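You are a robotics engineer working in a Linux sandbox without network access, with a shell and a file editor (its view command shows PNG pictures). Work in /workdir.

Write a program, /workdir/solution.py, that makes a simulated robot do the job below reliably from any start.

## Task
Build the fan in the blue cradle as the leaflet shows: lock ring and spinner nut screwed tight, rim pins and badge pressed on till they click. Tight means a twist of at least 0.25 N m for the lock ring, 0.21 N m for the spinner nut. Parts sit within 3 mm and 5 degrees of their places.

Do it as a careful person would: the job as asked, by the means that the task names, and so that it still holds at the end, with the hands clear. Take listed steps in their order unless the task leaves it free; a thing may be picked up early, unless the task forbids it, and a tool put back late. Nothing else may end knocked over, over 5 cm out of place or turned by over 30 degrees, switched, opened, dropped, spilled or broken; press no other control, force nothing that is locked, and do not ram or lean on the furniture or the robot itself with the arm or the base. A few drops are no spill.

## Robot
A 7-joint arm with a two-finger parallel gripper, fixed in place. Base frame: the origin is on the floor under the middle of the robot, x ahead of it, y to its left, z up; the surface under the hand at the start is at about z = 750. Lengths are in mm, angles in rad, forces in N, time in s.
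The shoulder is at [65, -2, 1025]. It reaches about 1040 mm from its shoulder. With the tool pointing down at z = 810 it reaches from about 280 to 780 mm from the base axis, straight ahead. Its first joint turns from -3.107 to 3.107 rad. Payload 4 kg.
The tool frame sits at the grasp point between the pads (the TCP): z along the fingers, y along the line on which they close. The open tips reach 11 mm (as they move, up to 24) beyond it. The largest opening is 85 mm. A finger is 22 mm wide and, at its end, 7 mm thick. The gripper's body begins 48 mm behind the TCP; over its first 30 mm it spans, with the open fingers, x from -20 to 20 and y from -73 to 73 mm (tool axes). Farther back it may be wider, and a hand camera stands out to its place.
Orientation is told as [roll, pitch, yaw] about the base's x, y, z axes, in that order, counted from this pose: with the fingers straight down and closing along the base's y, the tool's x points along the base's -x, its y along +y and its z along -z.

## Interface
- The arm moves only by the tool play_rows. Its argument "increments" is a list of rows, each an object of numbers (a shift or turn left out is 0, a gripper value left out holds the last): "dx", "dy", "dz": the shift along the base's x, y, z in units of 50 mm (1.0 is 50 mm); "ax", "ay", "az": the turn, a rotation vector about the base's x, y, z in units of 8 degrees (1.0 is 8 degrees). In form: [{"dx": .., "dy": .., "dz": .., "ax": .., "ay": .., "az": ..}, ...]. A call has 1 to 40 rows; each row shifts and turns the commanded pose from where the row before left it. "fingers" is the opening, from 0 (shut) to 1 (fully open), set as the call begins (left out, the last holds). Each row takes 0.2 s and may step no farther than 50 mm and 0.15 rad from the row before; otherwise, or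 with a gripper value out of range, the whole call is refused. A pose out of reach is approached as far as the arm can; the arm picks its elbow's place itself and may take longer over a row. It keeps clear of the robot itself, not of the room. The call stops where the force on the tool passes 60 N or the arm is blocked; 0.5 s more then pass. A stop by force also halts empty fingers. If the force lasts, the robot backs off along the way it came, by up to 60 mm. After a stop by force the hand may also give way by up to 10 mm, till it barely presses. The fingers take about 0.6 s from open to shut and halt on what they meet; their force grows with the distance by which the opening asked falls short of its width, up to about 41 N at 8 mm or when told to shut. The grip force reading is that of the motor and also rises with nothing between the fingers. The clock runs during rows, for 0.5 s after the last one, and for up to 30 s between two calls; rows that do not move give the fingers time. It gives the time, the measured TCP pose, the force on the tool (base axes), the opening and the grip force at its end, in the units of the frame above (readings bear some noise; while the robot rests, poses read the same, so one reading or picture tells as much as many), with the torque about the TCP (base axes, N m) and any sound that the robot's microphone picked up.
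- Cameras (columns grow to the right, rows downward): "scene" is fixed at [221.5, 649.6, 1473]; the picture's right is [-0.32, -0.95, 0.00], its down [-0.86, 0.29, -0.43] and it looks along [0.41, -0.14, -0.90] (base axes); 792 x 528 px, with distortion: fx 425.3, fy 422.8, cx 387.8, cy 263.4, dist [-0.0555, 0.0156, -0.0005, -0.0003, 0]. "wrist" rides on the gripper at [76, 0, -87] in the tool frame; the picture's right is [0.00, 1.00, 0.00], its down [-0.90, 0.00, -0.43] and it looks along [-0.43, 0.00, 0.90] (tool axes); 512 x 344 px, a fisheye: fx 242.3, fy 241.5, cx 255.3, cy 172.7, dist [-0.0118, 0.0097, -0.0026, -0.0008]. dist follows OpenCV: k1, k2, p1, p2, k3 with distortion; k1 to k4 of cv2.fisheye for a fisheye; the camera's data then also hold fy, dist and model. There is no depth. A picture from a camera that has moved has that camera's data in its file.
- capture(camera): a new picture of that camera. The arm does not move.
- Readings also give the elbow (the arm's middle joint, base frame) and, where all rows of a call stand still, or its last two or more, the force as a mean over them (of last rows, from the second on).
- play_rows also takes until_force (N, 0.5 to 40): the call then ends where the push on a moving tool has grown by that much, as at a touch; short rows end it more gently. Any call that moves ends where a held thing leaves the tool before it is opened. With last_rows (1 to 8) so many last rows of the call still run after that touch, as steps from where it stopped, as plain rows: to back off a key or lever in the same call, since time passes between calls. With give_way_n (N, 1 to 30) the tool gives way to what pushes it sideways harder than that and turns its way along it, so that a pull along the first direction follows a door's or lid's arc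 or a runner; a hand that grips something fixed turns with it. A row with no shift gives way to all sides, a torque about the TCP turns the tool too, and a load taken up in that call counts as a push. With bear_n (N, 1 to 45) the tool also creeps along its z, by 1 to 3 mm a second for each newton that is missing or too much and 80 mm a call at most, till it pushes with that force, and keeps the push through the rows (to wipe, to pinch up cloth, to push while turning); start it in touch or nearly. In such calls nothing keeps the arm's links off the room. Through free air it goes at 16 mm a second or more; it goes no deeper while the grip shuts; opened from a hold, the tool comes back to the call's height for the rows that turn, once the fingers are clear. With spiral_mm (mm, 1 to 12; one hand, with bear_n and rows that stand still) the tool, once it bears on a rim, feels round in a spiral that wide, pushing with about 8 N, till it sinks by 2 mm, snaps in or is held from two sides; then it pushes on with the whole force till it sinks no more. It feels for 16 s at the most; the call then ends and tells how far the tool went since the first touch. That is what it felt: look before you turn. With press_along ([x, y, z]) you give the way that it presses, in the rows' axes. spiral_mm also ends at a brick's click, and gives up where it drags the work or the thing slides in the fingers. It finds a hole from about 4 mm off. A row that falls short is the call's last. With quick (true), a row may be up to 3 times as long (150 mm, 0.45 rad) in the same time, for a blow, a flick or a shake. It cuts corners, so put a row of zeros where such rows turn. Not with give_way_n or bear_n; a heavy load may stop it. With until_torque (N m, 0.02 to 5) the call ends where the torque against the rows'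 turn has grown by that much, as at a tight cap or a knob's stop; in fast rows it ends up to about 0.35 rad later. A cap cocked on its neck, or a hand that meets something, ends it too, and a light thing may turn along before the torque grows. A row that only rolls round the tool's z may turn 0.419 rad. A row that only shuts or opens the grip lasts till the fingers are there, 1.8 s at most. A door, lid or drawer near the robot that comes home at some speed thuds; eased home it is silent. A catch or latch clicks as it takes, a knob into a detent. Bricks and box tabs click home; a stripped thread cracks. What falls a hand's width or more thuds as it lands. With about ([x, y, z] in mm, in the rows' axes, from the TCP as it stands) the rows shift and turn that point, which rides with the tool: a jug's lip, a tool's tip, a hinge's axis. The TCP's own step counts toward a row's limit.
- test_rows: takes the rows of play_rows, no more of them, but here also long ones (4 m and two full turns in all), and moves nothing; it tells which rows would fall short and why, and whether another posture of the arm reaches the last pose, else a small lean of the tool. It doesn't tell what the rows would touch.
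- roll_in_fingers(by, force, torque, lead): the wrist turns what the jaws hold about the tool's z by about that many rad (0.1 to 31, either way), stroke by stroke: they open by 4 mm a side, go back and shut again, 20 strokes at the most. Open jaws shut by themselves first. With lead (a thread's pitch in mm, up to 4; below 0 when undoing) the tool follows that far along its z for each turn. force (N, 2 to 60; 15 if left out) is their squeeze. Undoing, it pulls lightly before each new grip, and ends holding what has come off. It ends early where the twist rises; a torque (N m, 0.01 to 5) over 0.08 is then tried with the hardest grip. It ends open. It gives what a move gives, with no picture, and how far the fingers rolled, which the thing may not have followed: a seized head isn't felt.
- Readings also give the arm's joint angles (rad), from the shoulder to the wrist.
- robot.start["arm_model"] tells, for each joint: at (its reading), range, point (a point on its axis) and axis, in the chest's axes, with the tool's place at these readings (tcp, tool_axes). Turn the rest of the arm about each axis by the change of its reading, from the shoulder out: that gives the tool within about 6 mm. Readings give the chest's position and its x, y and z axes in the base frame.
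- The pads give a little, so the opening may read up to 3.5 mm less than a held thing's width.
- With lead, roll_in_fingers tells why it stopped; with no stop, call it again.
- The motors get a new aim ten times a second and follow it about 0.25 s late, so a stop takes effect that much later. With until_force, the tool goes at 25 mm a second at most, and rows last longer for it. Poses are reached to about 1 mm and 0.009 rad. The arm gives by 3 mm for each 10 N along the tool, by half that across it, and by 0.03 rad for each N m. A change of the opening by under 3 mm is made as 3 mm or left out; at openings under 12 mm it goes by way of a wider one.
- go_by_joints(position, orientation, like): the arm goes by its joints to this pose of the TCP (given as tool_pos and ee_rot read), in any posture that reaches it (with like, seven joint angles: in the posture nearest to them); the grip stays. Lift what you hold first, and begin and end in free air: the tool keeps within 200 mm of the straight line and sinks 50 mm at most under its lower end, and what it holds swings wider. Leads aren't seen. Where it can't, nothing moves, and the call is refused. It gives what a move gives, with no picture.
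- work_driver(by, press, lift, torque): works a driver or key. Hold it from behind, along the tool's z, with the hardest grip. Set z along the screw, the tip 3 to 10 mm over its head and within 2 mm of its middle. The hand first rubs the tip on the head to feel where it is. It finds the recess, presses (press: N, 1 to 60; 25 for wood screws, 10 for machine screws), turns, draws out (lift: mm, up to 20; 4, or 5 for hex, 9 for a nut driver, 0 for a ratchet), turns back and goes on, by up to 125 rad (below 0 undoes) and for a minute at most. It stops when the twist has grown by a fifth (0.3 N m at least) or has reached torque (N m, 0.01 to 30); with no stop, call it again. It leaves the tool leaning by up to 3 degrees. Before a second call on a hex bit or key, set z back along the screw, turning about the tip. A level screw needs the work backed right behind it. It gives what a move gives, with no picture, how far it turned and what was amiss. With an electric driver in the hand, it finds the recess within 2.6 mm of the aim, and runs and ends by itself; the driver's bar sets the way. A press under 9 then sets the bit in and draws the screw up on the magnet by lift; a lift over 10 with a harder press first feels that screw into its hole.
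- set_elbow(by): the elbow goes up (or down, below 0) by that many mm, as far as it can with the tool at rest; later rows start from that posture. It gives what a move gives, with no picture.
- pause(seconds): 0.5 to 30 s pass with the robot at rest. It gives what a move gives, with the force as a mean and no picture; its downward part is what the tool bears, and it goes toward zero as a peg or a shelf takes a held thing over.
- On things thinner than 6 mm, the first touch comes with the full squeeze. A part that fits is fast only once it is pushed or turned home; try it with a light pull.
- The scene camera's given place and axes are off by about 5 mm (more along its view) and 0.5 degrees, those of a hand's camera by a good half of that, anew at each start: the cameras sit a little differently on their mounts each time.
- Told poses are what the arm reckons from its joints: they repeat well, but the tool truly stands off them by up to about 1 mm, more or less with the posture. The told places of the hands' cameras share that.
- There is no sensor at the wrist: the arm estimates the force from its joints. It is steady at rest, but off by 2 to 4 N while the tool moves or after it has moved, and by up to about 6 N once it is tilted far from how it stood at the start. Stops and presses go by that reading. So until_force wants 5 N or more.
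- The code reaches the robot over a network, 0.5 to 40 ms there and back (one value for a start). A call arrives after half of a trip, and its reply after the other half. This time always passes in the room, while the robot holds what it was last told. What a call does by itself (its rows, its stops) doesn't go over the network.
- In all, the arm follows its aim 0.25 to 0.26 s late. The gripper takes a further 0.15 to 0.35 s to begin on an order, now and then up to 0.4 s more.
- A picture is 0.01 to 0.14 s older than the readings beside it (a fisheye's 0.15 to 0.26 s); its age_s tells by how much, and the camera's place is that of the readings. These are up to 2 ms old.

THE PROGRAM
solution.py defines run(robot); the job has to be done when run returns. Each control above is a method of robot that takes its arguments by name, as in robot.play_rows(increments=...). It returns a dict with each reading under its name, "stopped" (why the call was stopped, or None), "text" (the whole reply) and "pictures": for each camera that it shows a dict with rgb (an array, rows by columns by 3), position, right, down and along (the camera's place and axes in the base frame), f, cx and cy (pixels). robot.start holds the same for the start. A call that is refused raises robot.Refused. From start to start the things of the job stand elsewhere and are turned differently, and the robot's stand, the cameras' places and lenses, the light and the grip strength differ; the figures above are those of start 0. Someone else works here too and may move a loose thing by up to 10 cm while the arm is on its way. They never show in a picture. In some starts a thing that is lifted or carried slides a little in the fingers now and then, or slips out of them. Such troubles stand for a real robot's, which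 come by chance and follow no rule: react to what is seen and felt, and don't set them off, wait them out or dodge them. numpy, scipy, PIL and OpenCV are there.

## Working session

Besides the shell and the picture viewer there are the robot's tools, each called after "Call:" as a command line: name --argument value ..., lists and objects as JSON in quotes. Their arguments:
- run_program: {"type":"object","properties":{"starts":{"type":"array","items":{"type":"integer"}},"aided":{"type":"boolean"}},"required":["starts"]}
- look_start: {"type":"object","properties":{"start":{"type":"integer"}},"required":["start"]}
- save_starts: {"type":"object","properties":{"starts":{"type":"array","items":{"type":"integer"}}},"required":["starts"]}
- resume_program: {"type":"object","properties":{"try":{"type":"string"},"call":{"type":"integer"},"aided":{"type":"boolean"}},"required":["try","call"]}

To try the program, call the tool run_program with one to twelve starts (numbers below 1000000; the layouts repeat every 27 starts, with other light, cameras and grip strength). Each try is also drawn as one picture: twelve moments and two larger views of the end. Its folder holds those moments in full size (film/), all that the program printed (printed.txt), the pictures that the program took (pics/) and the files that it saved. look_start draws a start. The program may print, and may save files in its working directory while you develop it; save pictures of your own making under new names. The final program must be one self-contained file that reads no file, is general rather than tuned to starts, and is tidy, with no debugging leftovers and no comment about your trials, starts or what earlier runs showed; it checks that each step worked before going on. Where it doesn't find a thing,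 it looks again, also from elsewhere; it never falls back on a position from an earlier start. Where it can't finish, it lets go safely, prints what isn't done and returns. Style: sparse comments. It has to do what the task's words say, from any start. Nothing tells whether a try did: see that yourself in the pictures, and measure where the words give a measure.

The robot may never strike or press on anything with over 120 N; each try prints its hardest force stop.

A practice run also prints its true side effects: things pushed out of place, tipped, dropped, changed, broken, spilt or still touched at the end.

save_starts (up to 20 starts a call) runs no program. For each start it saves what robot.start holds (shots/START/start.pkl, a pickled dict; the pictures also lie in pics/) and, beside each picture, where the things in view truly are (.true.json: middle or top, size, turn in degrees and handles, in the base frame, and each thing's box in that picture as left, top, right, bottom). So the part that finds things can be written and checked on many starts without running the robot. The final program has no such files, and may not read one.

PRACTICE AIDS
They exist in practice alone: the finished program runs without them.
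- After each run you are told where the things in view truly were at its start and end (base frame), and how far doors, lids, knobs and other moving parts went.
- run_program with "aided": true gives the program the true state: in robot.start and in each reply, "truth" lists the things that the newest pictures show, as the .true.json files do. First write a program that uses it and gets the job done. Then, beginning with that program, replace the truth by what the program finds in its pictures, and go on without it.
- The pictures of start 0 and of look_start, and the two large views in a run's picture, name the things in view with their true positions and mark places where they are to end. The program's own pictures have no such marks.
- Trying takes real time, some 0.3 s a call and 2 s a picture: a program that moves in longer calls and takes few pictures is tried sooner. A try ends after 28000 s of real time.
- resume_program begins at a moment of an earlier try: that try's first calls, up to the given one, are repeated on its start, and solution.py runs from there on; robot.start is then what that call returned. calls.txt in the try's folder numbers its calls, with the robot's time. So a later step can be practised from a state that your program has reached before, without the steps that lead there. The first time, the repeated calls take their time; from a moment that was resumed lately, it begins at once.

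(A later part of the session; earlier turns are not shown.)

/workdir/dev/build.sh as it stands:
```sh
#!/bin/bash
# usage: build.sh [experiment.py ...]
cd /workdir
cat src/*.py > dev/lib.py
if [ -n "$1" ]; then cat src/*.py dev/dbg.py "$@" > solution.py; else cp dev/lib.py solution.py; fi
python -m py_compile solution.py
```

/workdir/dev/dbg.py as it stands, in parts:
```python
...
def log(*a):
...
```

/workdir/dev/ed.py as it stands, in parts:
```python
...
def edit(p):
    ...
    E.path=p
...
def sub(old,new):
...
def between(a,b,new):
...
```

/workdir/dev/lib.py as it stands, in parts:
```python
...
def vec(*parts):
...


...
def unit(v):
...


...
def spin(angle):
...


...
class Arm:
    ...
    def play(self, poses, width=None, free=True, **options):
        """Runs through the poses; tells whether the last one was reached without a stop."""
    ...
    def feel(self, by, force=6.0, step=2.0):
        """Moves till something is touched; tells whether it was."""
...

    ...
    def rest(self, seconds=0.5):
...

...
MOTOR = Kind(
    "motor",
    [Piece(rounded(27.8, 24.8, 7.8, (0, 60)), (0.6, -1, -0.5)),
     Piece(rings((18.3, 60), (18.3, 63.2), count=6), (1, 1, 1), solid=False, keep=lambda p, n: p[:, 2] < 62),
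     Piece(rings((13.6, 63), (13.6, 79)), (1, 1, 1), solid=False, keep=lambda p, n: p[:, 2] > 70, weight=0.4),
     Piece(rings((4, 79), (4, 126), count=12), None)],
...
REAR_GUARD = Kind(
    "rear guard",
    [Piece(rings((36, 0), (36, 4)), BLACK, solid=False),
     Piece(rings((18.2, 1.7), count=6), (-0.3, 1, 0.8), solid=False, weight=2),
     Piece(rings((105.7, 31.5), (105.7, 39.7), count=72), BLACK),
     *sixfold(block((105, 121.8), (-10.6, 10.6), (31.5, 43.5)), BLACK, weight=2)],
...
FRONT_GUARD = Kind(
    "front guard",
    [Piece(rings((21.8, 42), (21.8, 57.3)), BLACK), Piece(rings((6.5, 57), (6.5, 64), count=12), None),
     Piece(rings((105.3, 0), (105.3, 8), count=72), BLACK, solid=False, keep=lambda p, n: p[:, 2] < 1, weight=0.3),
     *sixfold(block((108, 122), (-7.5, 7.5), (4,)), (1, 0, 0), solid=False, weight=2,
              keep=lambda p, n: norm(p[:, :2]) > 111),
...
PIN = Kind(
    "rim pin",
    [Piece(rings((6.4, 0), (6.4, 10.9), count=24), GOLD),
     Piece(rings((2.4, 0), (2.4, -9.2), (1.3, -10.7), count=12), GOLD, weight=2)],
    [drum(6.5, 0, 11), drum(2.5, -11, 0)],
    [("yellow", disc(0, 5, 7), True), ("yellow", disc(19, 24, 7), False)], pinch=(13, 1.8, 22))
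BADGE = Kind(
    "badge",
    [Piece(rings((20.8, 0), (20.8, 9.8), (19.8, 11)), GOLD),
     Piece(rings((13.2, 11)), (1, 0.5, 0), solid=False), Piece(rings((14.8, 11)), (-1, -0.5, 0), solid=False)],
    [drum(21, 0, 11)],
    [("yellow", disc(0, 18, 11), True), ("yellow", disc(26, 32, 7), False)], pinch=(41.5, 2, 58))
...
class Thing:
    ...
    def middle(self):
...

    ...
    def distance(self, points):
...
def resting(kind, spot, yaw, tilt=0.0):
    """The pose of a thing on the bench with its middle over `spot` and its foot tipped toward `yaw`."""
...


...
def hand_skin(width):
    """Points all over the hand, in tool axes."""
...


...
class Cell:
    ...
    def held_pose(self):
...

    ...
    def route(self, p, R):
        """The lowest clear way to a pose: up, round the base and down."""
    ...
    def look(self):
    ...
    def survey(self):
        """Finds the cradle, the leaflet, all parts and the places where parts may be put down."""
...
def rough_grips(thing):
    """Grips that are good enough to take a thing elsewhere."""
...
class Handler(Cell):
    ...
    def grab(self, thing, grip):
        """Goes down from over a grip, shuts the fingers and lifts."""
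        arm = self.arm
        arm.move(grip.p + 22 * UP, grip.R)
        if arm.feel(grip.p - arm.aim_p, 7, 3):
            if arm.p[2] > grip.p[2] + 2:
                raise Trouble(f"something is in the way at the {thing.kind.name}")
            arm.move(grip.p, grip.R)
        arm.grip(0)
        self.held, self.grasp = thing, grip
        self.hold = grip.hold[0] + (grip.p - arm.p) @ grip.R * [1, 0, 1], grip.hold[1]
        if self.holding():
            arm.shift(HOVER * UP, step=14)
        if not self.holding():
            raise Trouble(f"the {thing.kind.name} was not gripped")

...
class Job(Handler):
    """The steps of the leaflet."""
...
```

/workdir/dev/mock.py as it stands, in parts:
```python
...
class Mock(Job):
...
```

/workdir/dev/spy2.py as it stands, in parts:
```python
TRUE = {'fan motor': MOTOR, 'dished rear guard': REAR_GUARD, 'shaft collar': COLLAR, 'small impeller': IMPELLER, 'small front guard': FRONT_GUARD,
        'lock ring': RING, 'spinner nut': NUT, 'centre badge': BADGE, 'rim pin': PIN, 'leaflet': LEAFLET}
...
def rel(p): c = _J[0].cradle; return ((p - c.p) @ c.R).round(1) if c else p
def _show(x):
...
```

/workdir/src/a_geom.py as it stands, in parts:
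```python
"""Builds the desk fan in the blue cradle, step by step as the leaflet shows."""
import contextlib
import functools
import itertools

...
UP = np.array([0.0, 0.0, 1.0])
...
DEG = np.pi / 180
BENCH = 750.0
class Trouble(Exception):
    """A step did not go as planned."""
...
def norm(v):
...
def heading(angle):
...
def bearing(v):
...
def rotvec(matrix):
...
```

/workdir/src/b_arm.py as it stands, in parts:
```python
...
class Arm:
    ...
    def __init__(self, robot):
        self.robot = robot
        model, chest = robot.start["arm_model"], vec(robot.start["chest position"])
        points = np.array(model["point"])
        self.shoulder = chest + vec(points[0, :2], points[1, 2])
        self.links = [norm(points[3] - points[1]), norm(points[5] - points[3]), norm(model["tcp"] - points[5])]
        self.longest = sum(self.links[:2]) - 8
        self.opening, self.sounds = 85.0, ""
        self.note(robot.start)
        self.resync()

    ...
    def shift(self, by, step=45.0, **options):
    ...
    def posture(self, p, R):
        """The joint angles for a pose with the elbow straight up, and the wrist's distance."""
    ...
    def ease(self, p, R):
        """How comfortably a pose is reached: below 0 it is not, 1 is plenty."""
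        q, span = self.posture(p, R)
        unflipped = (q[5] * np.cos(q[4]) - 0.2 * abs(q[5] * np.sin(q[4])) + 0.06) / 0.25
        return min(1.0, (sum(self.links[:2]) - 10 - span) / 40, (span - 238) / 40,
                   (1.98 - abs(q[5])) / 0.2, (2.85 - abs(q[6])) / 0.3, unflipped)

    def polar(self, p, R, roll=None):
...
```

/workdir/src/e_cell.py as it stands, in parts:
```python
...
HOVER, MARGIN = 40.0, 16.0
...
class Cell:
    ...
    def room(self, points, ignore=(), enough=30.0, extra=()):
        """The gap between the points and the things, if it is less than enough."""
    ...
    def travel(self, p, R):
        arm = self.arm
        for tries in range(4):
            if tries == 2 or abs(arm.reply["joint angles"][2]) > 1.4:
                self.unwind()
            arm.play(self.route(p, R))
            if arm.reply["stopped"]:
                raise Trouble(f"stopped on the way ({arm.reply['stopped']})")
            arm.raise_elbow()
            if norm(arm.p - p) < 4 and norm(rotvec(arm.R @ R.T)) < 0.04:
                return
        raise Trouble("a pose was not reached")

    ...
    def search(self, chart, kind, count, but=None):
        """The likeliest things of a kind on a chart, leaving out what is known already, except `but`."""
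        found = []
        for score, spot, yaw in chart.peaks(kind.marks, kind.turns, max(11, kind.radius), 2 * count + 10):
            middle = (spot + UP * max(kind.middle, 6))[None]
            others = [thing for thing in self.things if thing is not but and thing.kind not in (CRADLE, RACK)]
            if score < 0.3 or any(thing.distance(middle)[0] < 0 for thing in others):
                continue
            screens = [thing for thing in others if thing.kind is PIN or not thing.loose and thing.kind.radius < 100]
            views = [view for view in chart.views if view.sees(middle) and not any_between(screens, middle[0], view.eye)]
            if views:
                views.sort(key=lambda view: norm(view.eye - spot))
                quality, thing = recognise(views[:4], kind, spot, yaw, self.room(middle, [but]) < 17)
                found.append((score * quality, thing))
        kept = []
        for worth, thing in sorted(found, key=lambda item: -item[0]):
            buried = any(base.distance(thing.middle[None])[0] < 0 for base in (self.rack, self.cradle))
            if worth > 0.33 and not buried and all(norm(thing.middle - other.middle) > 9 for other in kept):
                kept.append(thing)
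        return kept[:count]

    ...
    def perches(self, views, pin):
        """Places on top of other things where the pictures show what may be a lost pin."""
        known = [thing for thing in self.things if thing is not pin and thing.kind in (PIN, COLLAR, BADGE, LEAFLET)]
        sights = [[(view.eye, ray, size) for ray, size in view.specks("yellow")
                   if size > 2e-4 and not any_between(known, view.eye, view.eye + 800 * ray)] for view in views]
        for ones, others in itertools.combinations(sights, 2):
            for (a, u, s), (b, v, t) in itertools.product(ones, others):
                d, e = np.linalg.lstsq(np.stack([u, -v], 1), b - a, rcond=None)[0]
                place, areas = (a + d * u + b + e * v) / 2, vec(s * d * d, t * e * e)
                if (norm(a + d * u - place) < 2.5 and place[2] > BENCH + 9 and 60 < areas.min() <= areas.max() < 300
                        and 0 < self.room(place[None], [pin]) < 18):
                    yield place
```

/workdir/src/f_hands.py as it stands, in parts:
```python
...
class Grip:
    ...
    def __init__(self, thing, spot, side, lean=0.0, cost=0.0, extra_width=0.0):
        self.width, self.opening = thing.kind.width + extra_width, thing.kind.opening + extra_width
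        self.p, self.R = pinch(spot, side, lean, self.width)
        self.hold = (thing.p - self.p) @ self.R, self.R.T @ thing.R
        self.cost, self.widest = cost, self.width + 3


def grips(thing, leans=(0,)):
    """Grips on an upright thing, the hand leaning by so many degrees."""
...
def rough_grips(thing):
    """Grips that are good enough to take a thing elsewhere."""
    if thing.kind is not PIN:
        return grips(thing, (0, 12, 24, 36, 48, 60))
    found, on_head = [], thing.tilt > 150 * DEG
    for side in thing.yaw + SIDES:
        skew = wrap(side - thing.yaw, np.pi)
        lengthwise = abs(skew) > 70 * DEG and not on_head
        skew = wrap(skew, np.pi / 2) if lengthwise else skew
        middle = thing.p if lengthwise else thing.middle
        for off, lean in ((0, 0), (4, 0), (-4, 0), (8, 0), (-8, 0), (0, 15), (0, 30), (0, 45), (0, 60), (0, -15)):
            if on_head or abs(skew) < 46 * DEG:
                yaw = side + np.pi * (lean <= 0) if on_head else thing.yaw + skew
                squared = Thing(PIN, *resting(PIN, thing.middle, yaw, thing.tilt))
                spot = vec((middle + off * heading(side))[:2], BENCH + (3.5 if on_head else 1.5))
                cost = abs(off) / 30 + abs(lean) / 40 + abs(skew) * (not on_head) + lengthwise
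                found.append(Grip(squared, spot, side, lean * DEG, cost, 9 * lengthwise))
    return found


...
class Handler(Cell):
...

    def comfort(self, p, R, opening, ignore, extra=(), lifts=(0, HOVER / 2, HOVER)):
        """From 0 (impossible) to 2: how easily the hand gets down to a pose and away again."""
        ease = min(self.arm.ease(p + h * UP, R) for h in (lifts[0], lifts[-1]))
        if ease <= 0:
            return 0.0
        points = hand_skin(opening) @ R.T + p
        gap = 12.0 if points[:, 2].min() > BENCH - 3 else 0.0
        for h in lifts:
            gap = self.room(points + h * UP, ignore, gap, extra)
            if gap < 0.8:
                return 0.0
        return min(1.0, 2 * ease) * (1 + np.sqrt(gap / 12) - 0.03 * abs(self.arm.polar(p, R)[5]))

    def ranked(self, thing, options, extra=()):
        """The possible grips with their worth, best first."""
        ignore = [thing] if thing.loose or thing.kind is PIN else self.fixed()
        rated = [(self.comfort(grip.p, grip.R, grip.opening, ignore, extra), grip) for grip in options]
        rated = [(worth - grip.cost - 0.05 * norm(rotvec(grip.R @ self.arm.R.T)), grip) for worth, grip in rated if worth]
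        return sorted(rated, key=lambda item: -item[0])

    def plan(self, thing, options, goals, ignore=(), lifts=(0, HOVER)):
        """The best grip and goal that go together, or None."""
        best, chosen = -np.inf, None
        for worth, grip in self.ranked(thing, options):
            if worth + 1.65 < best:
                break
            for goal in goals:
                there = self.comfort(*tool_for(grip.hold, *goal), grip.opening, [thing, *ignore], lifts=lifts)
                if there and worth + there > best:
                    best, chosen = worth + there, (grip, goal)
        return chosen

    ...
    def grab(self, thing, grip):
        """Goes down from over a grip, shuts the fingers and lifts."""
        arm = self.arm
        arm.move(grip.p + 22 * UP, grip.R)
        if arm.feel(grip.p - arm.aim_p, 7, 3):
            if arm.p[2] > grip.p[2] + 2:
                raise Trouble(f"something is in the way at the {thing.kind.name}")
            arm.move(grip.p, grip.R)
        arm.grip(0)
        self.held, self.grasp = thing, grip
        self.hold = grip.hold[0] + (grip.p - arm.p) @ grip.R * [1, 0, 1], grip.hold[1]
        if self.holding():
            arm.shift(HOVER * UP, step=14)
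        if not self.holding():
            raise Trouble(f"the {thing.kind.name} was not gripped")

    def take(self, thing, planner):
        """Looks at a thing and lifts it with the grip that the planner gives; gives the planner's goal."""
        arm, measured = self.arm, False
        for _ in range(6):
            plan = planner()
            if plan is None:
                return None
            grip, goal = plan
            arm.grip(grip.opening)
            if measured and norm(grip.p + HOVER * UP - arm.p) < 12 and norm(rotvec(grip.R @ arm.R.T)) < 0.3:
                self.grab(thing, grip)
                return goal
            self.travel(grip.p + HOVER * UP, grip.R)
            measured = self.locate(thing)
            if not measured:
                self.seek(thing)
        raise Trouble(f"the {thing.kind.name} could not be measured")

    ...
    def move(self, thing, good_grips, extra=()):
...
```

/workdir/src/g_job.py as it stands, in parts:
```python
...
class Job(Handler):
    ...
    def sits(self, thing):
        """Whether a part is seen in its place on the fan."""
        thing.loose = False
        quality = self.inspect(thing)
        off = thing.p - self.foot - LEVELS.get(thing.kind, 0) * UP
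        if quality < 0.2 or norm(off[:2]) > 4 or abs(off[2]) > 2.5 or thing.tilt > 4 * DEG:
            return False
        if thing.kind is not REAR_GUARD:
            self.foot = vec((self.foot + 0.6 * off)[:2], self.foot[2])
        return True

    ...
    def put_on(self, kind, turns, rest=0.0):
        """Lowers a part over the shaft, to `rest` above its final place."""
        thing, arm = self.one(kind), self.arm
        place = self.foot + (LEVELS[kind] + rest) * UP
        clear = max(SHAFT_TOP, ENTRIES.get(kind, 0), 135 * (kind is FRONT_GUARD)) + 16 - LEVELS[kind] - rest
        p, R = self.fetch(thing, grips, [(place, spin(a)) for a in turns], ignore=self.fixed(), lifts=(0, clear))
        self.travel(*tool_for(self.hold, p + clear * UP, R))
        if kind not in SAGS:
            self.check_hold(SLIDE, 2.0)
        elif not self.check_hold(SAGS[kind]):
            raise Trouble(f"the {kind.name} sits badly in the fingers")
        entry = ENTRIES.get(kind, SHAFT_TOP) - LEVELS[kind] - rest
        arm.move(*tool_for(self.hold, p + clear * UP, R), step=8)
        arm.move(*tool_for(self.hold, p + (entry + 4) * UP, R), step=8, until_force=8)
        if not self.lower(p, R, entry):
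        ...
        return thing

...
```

```bash
cd /workdir && cp -r src src_w8 && PYTHONPATH=dev python - <<'E'
from ed import *
edit('src/f_hands.py')
sub("self.cost, self.widest = cost, self.width + 3","self.cost, self.widest, self.rise = cost, max(self.width + 3, 12), HOVER * UP")
sub('''    if thing.kind is not PIN:
        return grips(thing, (0, 12, 24, 36, 48, 60))
    found, on_head = [], thing.tilt > 150 * DEG
''','''    found = lying_grips(thing) if thing.kind is PIN else grips(thing, (0, 12, 24, 36, 48, 60))
    # With a steep lean the hand can also come from the side, to get under the fan.
    for grip in [copy.copy(grip) for grip in found if grip.R[2, 0] > 0.7]:
        grip.rise, grip.cost = 16 * UP - 36 * heading(bearing(grip.R[:, 0])), grip.cost + 0.3
        found.append(grip)
    return found


def lying_grips(thing):
    found, on_head = [], thing.tilt > 150 * DEG
''')
between('''    def comfort(self''','''    def ranked(''','''    def comfort(self, p, R, opening, ignore, extra=(), rise=HOVER * UP):
        """From 0 (impossible) to 2: how easily the hand gets down to a pose and away again."""
        ease = min(self.arm.ease(p, R), self.arm.ease(p + rise, R))
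        if ease <= 0:
            return 0.0
        points = hand_skin(opening) @ R.T + p
        gap = 12.0 if points[:, 2].min() > BENCH - 3 else 0.0
        for share in (0, 0.5, 1):
            gap = self.room(points + share * rise, ignore, gap, extra)
            if gap < 0.8:
                return 0.0
        return min(1.0, 2 * ease) * (1 + np.sqrt(gap / 12) - 0.03 * abs(self.arm.polar(p, R)[5]))

''')
sub("self.comfort(grip.p, grip.R, grip.opening, ignore, extra), grip)","self.comfort(grip.p, grip.R, grip.opening, ignore, extra, grip.rise), grip)")
sub("ignore=(), lifts=(0, HOVER)):","ignore=(), rise=HOVER * UP):")
sub("[thing, *ignore], lifts=lifts)","[thing, *ignore], rise=rise)")
sub("arm.move(grip.p + 22 * UP, grip.R)","arm.move(grip.p + 0.55 * grip.rise, grip.R)")
sub("arm.shift(HOVER * UP, step=14)","arm.shift(grip.rise, step=14)")
sub("norm(grip.p + HOVER * UP - arm.p) < 12","norm(grip.p + grip.rise - arm.p) < 12")
sub('''            self.travel(grip.p + HOVER * UP, grip.R)
            measured''','''            self.travel(grip.p + grip.rise, grip.R)
            measured''')
sub("self.travel(grip.p + HOVER * UP, grip.R)","self.travel(grip.p + grip.rise, grip.R)")
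edit('src/g_job.py')
sub("lifts=(0, clear))","rise=clear * UP)")
sub("abs(off[2]) > 2.5 or","not -4 < off[2] < 2.5 or")
edit('src/a_geom.py')
sub("import contextlib\n","import contextlib\nimport copy\n")
edit('src/b_arm.py')
sub('''self.opening, self.sounds = 85.0, ""''','''self.opening, self.sounds, self.missed = 85.0, "", []''')
sub('''        q, span = self.posture(p, R)
        unflipped''','''        if any(norm(p - q) < 25 and norm(rotvec(R @ Q.T)) < 0.3 for q, Q in self.missed):
            return -1.0
        q, span = self.posture(p, R)
        unflipped''')
sub('''(span - 238) / 40,
''','''(span - 238) / 40, (2.1 - abs(q[0])) / 0.2,
''')
edit('src/e_cell.py')
sub('''        raise Trouble("a pose was not reached")''','''        arm.missed.append((p, R))
        raise Trouble("a pose was not reached")''')
sub("base.distance(thing.middle[None])[0] < 0 for","base.distance(thing.middle[None])[0] < 3 for")
sub("[pin]) < 18):","[pin]) < 26):")
edit(None)
E
cat dev/ed.py | head -20; sed -n 44,80p src/f_hands.py; cat src/c_view.py
```

```text
class E:
    path=None
def edit(p):
    if E.path: open(E.path,'w').write(E.s)
    E.path=p
    if p: E.s=open(p).read()
def sub(old,new):
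    assert E.s.count(old)==1,(E.s.count(old),old)
    E.s=E.s.replace(old,new)
def between(a,b,new):
    i=E.s.index(a); j=E.s.index(b,i) if b else len(E.s)
    E.s=E.s[:i]+new+E.s[j:]


def rough_grips(thing):
    """Grips that are good enough to take a thing elsewhere."""
    found = lying_grips(thing) if thing.kind is PIN else grips(thing, (0, 12, 24, 36, 48, 60))
    # With a steep lean the hand can also come from the side, to get under the fan.
    for grip in [copy.copy(grip) for grip in found if grip.R[2, 0] > 0.7]:
        grip.rise, grip.cost = 16 * UP - 36 * heading(bearing(grip.R[:, 0])), grip.cost + 0.3
        found.append(grip)
    return found


def lying_grips(thing):
    found, on_head = [], thing.tilt > 150 * DEG
    for side in thing.yaw + SIDES:
        skew = wrap(side - thing.yaw, np.pi)
        lengthwise = abs(skew) > 70 * DEG and not on_head
        skew = wrap(skew, np.pi / 2) if lengthwise else skew
        middle = thing.p if lengthwise else thing.middle
        for off, lean in ((0, 0), (4, 0), (-4, 0), (8, 0), (-8, 0), (0, 15), (0, 30), (0, 45), (0, 60), (0, -15)):
            if on_head or abs(skew) < 46 * DEG:
                yaw = side + np.pi * (lean <= 0) if on_head else thing.yaw + skew
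                squared = Thing(PIN, *resting(PIN, thing.middle, yaw, thing.tilt))
                spot = vec((middle + off * heading(side))[:2], BENCH + (3.5 if on_head else 1.5))
                cost = abs(off) / 30 + abs(lean) / 40 + abs(skew) * (not on_head) + lengthwise
                found.append(Grip(squared, spot, side, lean * DEG, cost, 9 * lengthwise))
    return found


def blind_grips(pin):
    """Grips on a pin of which only the place is known."""
    found = [Grip(pin, pin.middle - 3 * UP + off * heading(side), side, cost=abs(off) / 10)
             for side in SIDES for off in (0, 6, -6)]
    for grip in found:
        grip.opening, grip.widest = 32, 24
    return found



# ---------------------------------------------------------------- shapes

def rings(*profile, count=36):
    """Points on circles round the z axis, given as (radius, height)."""
    circle = heading(np.arange(count) * 2 * np.pi / count)
    return np.vstack([circle * r + UP * z for r, z in profile])


def block(xs, ys, zs):
    return np.array([[x, y, z] for x in xs for y in ys for z in zs], float)


def rounded(half_x, half_y, radius, zs):
    corner = rings(*((radius, z) for z in zs), count=24) @ spin(1e-3)
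    return corner + np.sign(corner) * vec(half_x - radius, half_y - radius, 0)


def disc(inner, outer, z):
    return rings(*((r, z) for r in np.linspace(inner, outer, int(outer - inner) // 2 + 2)), count=int(outer * 3) + 6)


def patch(xs, ys, z):
    return block(*(np.linspace(*ends, int(ends[1] - ends[0]) // 2 + 2) for ends in (xs, ys)), (z,))


def around(points, count):
    return np.vstack([points @ spin(2 * np.pi * i / count) for i in range(count)])


def hand_pieces(width):
    """Convex pieces of the gripper that can hide things from its camera, in tool axes."""
    gap, tip = width / 2, tip_reach(width)
    finger = np.vstack([block((-11, 9), (gap, gap + 8.5), (tip,)), block((-11, 9), (gap, gap + 14), (tip - 12, tip - 38))])
    links = np.vstack([block((19.5,), (gap + 3, gap + 30), (tip - 44,)), block((-19.5,), (gap - 1,), (tip - 46,)),
                       block((-19.5, 19.5), (6 + gap / 8, 50 + gap / 2), (-66,)), block((-19.5, 19.5), (6, 64), (-85,))])
    palm = np.vstack([block((-20, 20), (-15, 15), (-48,)), block((-20, 20), (-32, 32), (-53, -90))])
    return [finger, links, finger * [1, -1, 1], links * [1, -1, 1], palm]


# ---------------------------------------------------------------- pictures

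def ramp(x, low, high):
    return np.clip((x - low) / (high - low), 0, 1)


class View:
    """A picture of the hand camera; `mount` corrects the camera's told place and axes."""

    def __init__(self, picture, mount, p, R, width):
        self.rgb = self.balanced(picture["rgb"].astype(np.float32))
        u, _, v = np.linalg.svd(np.array([picture[k] for k in ("right", "down", "along")], float))
        self.told = vec(picture["position"]), u @ v
        self.focal = vec(picture["f"], picture["fy"])
        self.centre = vec(picture["cx"], picture["cy"])
        self.dist = vec(picture["dist"])
        self.p, self.R, self.width = p, R, width
        self.remount(mount)
        self.clear = self.unhidden()
        self.colours = None

    @staticmethod
    def balanced(rgb):
        """Scales the channels so that the green bench always looks the same."""
        r, g, b = np.moveaxis(cv2.blur(rgb, (5, 5)), -1, 0)
        bench = (g > 1.6 * r) & (g > 40) & (b > 0.65 * g) & (b < 1.17 * g)
        if bench.sum() < 2000:
            return rgb
        bench &= g >= np.percentile(g[bench], 30)
        return rgb * np.float32([57, 135, 125] / np.median(rgb[bench], axis=0))

    def remount(self, mount):
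        eye, axes = self.told
        self.eye, self.axes = eye + mount[:3] @ axes, turn(mount[3:]) @ axes

    def unhidden(self):
        rows, columns = self.rgb.shape[:2]
        mask = np.zeros((rows, columns), np.uint8)
        cv2.circle(mask, tuple(int(c) for c in self.centre), int(self.focal[0] * 1.03), 1, -1)
        for piece in hand_pieces(self.width):
            outline = self.outline(piece @ self.R.T + self.p, 3.0)[0]
            cv2.fillPoly(mask, [np.round(self.project(outline) * 8).astype(np.int32)], 0, shift=3)
        return cv2.erode(mask, np.ones((3, 3)), borderValue=0).astype(np.float32)

    def bend(self, theta):
        return np.polyval(vec(self.dist[::-1], 1), theta * theta)

    def project(self, points):
        q = (points - self.eye) @ self.axes.T
        r = np.hypot(q[..., 0], q[..., 1]) + 1e-9
        theta = np.minimum(np.arctan2(r, q[..., 2]), 1.45)
        return q[..., :2] * (theta * self.bend(theta) / r)[..., None] * self.focal + self.centre

    @staticmethod
    def sample(image, pixels):
        flat = pixels.astype(np.float32).reshape(-1, pixels.shape[-2], 2)
        values = cv2.remap(image, flat[..., 0], flat[..., 1], cv2.INTER_LINEAR)
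        return values.reshape(pixels.shape[:-1] + image.shape[2:])

    def sees(self, points):
        return self.sample(self.clear, self.project(points)[None]).min() > 0.9

    def outline(self, points, spacing):
        """The silhouette of a convex piece: points along it and the planes that touch it there."""
        rays = points - self.eye
        ahead = unit(rays.mean(0))
        side = unit(np.cross(ahead, self.axes[1] + 1e-3))
        flat = rays @ np.array([side, np.cross(ahead, side)]).T / np.maximum(rays @ ahead, 1)[:, None]
        corners = points[cv2.convexHull(np.float32(flat * 1000), returnPoints=False)[:, 0]]
        edges = np.roll(corners, -1, 0) - corners
        planes = unit(np.cross(edges, corners - self.eye))
        planes *= -np.sign((planes @ ahead).sum())
        seen = norm(np.cross(edges, unit(corners - self.eye)))
        ends = np.cumsum(seen)
        count = max(8, int(ends[-1] / spacing))
        marks = (np.arange(count) + 0.5) * ends[-1] / count
        i = np.searchsorted(ends, marks)
        return corners[i] + edges[i] * (1 - (ends[i] - marks) / seen[i])[:, None], planes[i], planes

    def overlap(self, pieces, p, R, colour):
        """How well the pieces' silhouette covers the patch of that colour round p, from 0 to 1."""
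        shape, near = np.zeros((2, *self.clear.shape), np.uint8)
        for piece in pieces:
            outline = self.project(self.outline(piece.points @ R.T + p, 0.5)[0])
            cv2.fillPoly(shape, [np.round(outline * 8).astype(np.int32)], 1, shift=3)
        radius = 17 * self.focal[0] / norm(p - self.eye)
        cv2.circle(near, tuple(int(c) for c in self.project(p)), int(radius), 1, -1)
        patch, shape = self.colour(colour) * near * self.clear, shape * self.clear
        return np.minimum(patch, shape).sum() / (np.maximum(patch, shape).sum() + 1e-6)

    def specks(self, colour):
        """The patches of a colour, each as its line of sight and its solid angle."""
        _, _, stats, centres = cv2.connectedComponentsWithStats(np.uint8(self.colour(colour) * self.clear > 0.25))
        flat = (centres[1:] - self.centre) / self.focal
        theta = (norm(flat) / self.bend(norm(flat)))[:, None]
        rays = np.hstack([unit(flat) * np.sin(theta), np.cos(theta)]) @ self.axes
        return zip(rays, stats[1:, cv2.CC_STAT_AREA] / self.focal.prod())

    def colour(self, name):
        """How much each pixel looks like the named colour, from 0 to 1."""
        if self.colours is None:
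            r, g, b = np.moveaxis(cv2.GaussianBlur(self.rgb, (0, 0), 0.6), -1, 0)
            green, blue, warm = (g - r) / (g + r + 8), (b - g) / (b + g + 8), (r - b) / (r + b + 8)
            plain = ramp(green, 0.26, 0.14) * ramp(warm, 0.3, 0.18) * ramp(blue, 0.14, 0.08)
            self.colours = dict(
                bench=ramp(green, 0.16, 0.3) * ramp(blue, 0.11, 0.05) * ramp(warm, 0, -0.15) * ramp(g, 25, 45),
                blue=ramp(blue, 0.07, 0.13) * ramp(b, 35, 55) * ramp(warm, -0.12, -0.22),
                yellow=ramp(warm, 0.12, 0.35) * ramp(green, -0.25, -0.2) * ramp(r, 35, 60),
                orange=ramp(warm, 0.15, 0.35) * ramp(green, -0.15, -0.2),
                white=plain * ramp(r, 105, 140),
                dark=np.maximum(plain * ramp(r, 140, 110), ramp(g, 55, 35) * ramp(blue, 0.3, 0.2)))
        return self.colours[name]


# ---------------------------------------------------------------- fitting shapes to pictures

class Piece:
    """A convex piece whose outline is brighter inside than outside in the colour mix `mix`."""

    def __init__(self, points, mix, solid=True, keep=None, weight=1.0):
        self.points, self.solid, self.keep, self.weight = points, solid, keep, weight
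        self.mix = None if mix is None else np.float32(unit(vec(mix)))


def edge_matches(view, pieces, p, R, reach):
    """Looks for the picture's edges across the outlines of pieces placed at p, R."""
    spacing = 1.5 * norm(p - view.eye) / view.focal[0]
    outlines = [view.outline(piece.points @ R.T + p, spacing) for piece in pieces]
    steps = np.arange(-reach - 1.5, reach + 1.51, 0.5)
    found = []
    for piece, (points, outward, _) in zip(pieces, outlines):
        if piece.mix is None:
            continue
        pixels = view.project(points)
        normal = unit(view.project(points + 0.1 * outward) - pixels)
        use = view.sample(view.clear, pixels[:, None] + normal[:, None] * np.array([[-1.5], [1.5]])).min(1) > 0.9
        for other, (_, _, planes) in zip(pieces, outlines):
            if piece.solid and other.solid and other is not piece:
                use &= ((points - view.eye) @ planes.T).max(1) > spacing
        local = (points - p) @ R
        if piece.keep:
            use &= piece.keep(local, outward @ R)
        if not use.any():
            continue
        local, pixels, normal = local[use], pixels[use], normal[use]
        probes = pixels[:, None] + normal[:, None] * steps[:, None]
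        slope = -2 * ndimage.gaussian_filter1d(view.sample(view.rgb, probes) @ piece.mix, 1.2, order=1, mode="nearest")
        appeal = slope * view.sample(view.clear, probes) * np.exp(-0.5 * (steps / (reach + 1)) ** 2)
        peak = (slope[:, 3:-3] >= slope[:, 2:-4]) & (slope[:, 3:-3] > slope[:, 4:-2])
        best = np.argmax(appeal[:, 3:-3] * peak, 1) + 3
        each = np.arange(len(best))
        left, top, right = (slope[each, best + k] for k in (-1, 0, 1))
        offset = steps[best] + 0.25 * (left - right) / np.minimum(left - 2 * top + right, -1e-6)
        sure = ramp(top, 3, 12) * peak[each, best - 3]
        found.append(np.column_stack([local, pixels + normal * np.clip(offset, -reach, reach)[:, None], normal,
                                      sure, np.full(len(best), piece.weight)]))
    return np.vstack(found) if found else np.zeros((0, 9))


def solve(scene, slack, reaches):
    """Finds the values x, each within about its slack, for which scene(x) fits the pictures.

    scene(x) lists (view, pieces, p, R). Also gives the share of the outlines that was found.
    """
    slack = vec(slack)
    x = np.zeros(len(slack))
    free = np.flatnonzero(slack)

    def misses(x):
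        return np.concatenate([((view.project(m[:, :3] @ R.T + p) - m[:, 3:5]) * m[:, 5:7]).sum(1)
                               for (view, _, p, R), m in zip(scene(x), matches)])

    for reach in reaches:
        matches = [edge_matches(*item, reach) for item in scene(x)]
        sure, weight = np.vstack(matches)[:, 7:].T
        if len(sure) < 8:
            return x, 0.0
        miss = misses(x)
        slopes = np.stack([(misses(x + 1e-3 * slack * (np.arange(len(x)) == i)) - miss) / 1e-3 for i in free], 1)
        step = np.zeros(len(free))
        for scale in (0.7 * reach, 0.35 * reach, 0.2 * reach):
            w = 2 * sure * weight / (1 + ((miss + slopes @ step) / max(scale, 0.4)) ** 2) ** 2
            step = -np.linalg.solve(slopes.T * w @ slopes + np.eye(len(free)), slopes.T * w @ miss + x[free] / slack[free])
        x[free] += step * slack[free]
    return x, float(np.average(sure * (np.abs(misses(x)) < 0.9), weights=weight))


def fit(views, pieces, p, R, slack, reaches=(6, 4, 3, 2, 2), axes=np.eye(3), pivot=None):
    """Fits a thing's pose; slack gives three shifts and three turns along `axes`."""
    pivot = p if pivot is None else pivot

    def pose(x):
        swing = turn(axes @ x[3:])
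        return pivot + axes @ x[:3] + swing @ (p - pivot), swing @ R

    x, quality = solve(lambda x: [(view, pieces, *pose(x)) for view in views], slack, reaches)
    return (*pose(x), quality)


class Chart:
    """A patch of the bench as the pictures show it, to be searched for things."""

    def __init__(self, views, centre, yaw, half, pitch=2.0):
        self.views, self.yaw, self.pitch = views, yaw, pitch
        xs, ys = (np.arange(-h, h + 1, pitch) for h in half)
        self.grid = vec(centre[:2], BENCH) + np.stack(np.meshgrid(xs, ys, [0], indexing="ij"), -1)[:, :, 0] @ spin(yaw).T
        self.layers = {}

    def layer(self, colour, z):
        if (colour, z) not in self.layers:
            total, seen = 0, 1e-3
            for view in self.views:
                pixels = view.project(self.grid + UP * z)
                weight = view.sample(view.clear, pixels) * (400 / norm(self.grid - view.eye)) ** 2
                total, seen = total + weight * view.sample(view.colour(colour), pixels), seen + weight
            self.layers[colour, z] = np.float32(total / seen)
        return self.layers[colour, z]

    def match(self, marks, yaw):
        """How well each place fits the marks: (colour, points, whether they have that colour)."""
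        score = 1.0
        for colour, points, wanted in marks:
            cells = np.round((points @ spin(yaw - self.yaw).T)[:, :2] / self.pitch).astype(int)
            size = np.abs(cells).max()
            kernel = np.zeros((2 * size + 1,) * 2, np.float32)
            np.add.at(kernel, tuple((cells + size).T), 1 / len(cells))
            share = cv2.filter2D(self.layer(colour, points[0, 2]), -1, kernel, borderType=cv2.BORDER_CONSTANT)
            score = score * (share if wanted else 1 - share)
        return score

    def peaks(self, marks, yaws, apart, count):
        """The best matches, as (score, place, yaw)."""
        best, which = 0, 0
        for yaw in yaws:
            score = self.match(marks, yaw)
            best, which = np.maximum(best, score), np.where(score > best, yaw, which)
        found = []
        while len(found) < count and best.max() > 0.04:
            cell = np.unravel_index(best.argmax(), best.shape)
            found.append((float(best[cell]), self.grid[cell], which[cell]))
            best[norm(self.grid - self.grid[cell]) < apart] = 0
        return found
```

```bash
cd /workdir && PYTHONPATH=dev python - <<'E'
from ed import *
edit('src/f_hands.py')
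sub("if arm.p[2] > grip.p[2] + 2:","if (arm.p - grip.p) @ unit(grip.rise) > 2:")
edit(None)
E
cat src/*.py > dev/lib.py; cat > dev/t_cover.py <<'E'
import sys; sys.path.insert(0,'/workdir/dev')
from mock import *
from multiprocessing import Pool
def one(n):
    job=Mock(n if n in lay else n+27); job.survey(); c=job.cradle.p; rng=np.random.default_rng(n)
    job.things=[t for t in job.things if not t.loose]
    for k,z in ((MOTOR,10),(REAR_GUARD,70),(FRONT_GUARD,110)):
        t=Thing(k,c+z*UP,job.cradle.R@spin(np.pi/2)); t.loose=False; job.things.append(t)
    out=np.zeros((2,2,5))
    for i,kind in enumerate((BADGE,PIN)):
        for j,r in enumerate((90,105,120,140,160)):
            for a in range(12):
                t=Thing(kind,*resting(kind,c+r*heading(a*30*DEG+0.2),rng.uniform(0,6.3),np.pi/2*(kind is PIN)))
                if job.cradle.distance(t.p[None])[0]<kind.radius+1: out[i,:,j]+=1/12; continue
                g=job.ranked(t,rough_grips(t))
                out[i,1,j]+=bool(g)/12; out[i,0,j]+=any(x.rise[2]>30 for _,x in g)/12
    return out
with Pool(8) as p: r=p.map(one,range(0,27,2))
np.set_printoptions(precision=2); print(np.mean(r,0))
E
nproc; time OMP_NUM_THREADS=1 python dev/t_cover.py
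```

```text
2
[[[0.8  0.48 0.61 0.6  0.62]
  [0.8  0.72 0.85 0.8  0.8 ]]

 [[0.43 0.51 0.57 0.7  0.77]
  [0.57 0.77 0.88 0.88 0.83]]]
real	2m1.059s
user	3m59.735s
sys	0m0.112s
```

```bash
cd /workdir && cat > dev/x20.py <<'E'
# test harness: lets carried things fall at random moments
_rng = [None]; _due = [None]; DROP = {PIN: 0.08}; _dropped = {}
_grab = Job.grab
def grab(self, thing, grip):
    _grab(self, thing, grip)
    if _rng[0] is None: _rng[0] = np.random.default_rng(int(abs(self.cradle.p[0] * 1000)))
    go = _rng[0].random() < DROP.get(thing.kind, 0.6) and _dropped.get(thing.kind, 0) < 2
    _due[0] = self.arm.reply['time'] + _rng[0].uniform(0.8, 4.0) if go else None
Job.grab = grab
_travel = Job.travel
def travel(self, p, R):
    arm = self.arm
    if self.held and _due[0]:
        poses = self.route(p, R); n = int(np.clip((_due[0] - arm.reply['time']) / 0.2, 0, len(poses))); _due[0] = None
        if n: arm.play(poses[:n])
        log('   DROP', _show(Thing(self.held.kind, *self.held_pose())), n, len(poses)); _dropped[self.held.kind] = _dropped.get(self.held.kind, 0) + 1
        k = self.held.kind; q = self.held_pose()[0]
        arm.play((poses[n:] + poses[-1:] * 3)[:3], width=min(85, arm.width + 25), free=False); arm.rest(1.0)
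        if k is not REAR_GUARD or 1: arm.feel(25 * UP, 10, 5)
        arm.grip(0); self.look()
        for t in self.robot.truth or []:
            if TRUE.get(t['name']) is k and (k is not PIN or t['tilt'] > 5): log('   LANDED', t['name'], rel(vec(t['centre'])), t['yaw'], 'tilt', t['tilt'])
        raise Trouble('dropped on purpose')
    return _travel(self, p, R)
Job.travel = travel
_seek = Job.seek
def seek(self, thing):
    try: return _seek(self, thing)
    finally:
        for t in self.robot.truth or []:
            if TRUE.get(t['name']) is thing.kind and thing.kind is not PIN: log('   LIES', t['name'], rel(vec(t['centre'])), t['yaw'], 'tilt', t['tilt'])
Job.seek = seek
E
dev/build.sh dev/spy2.py dev/x11.py dev/x20.py && echo ok
```

```text
ok
```

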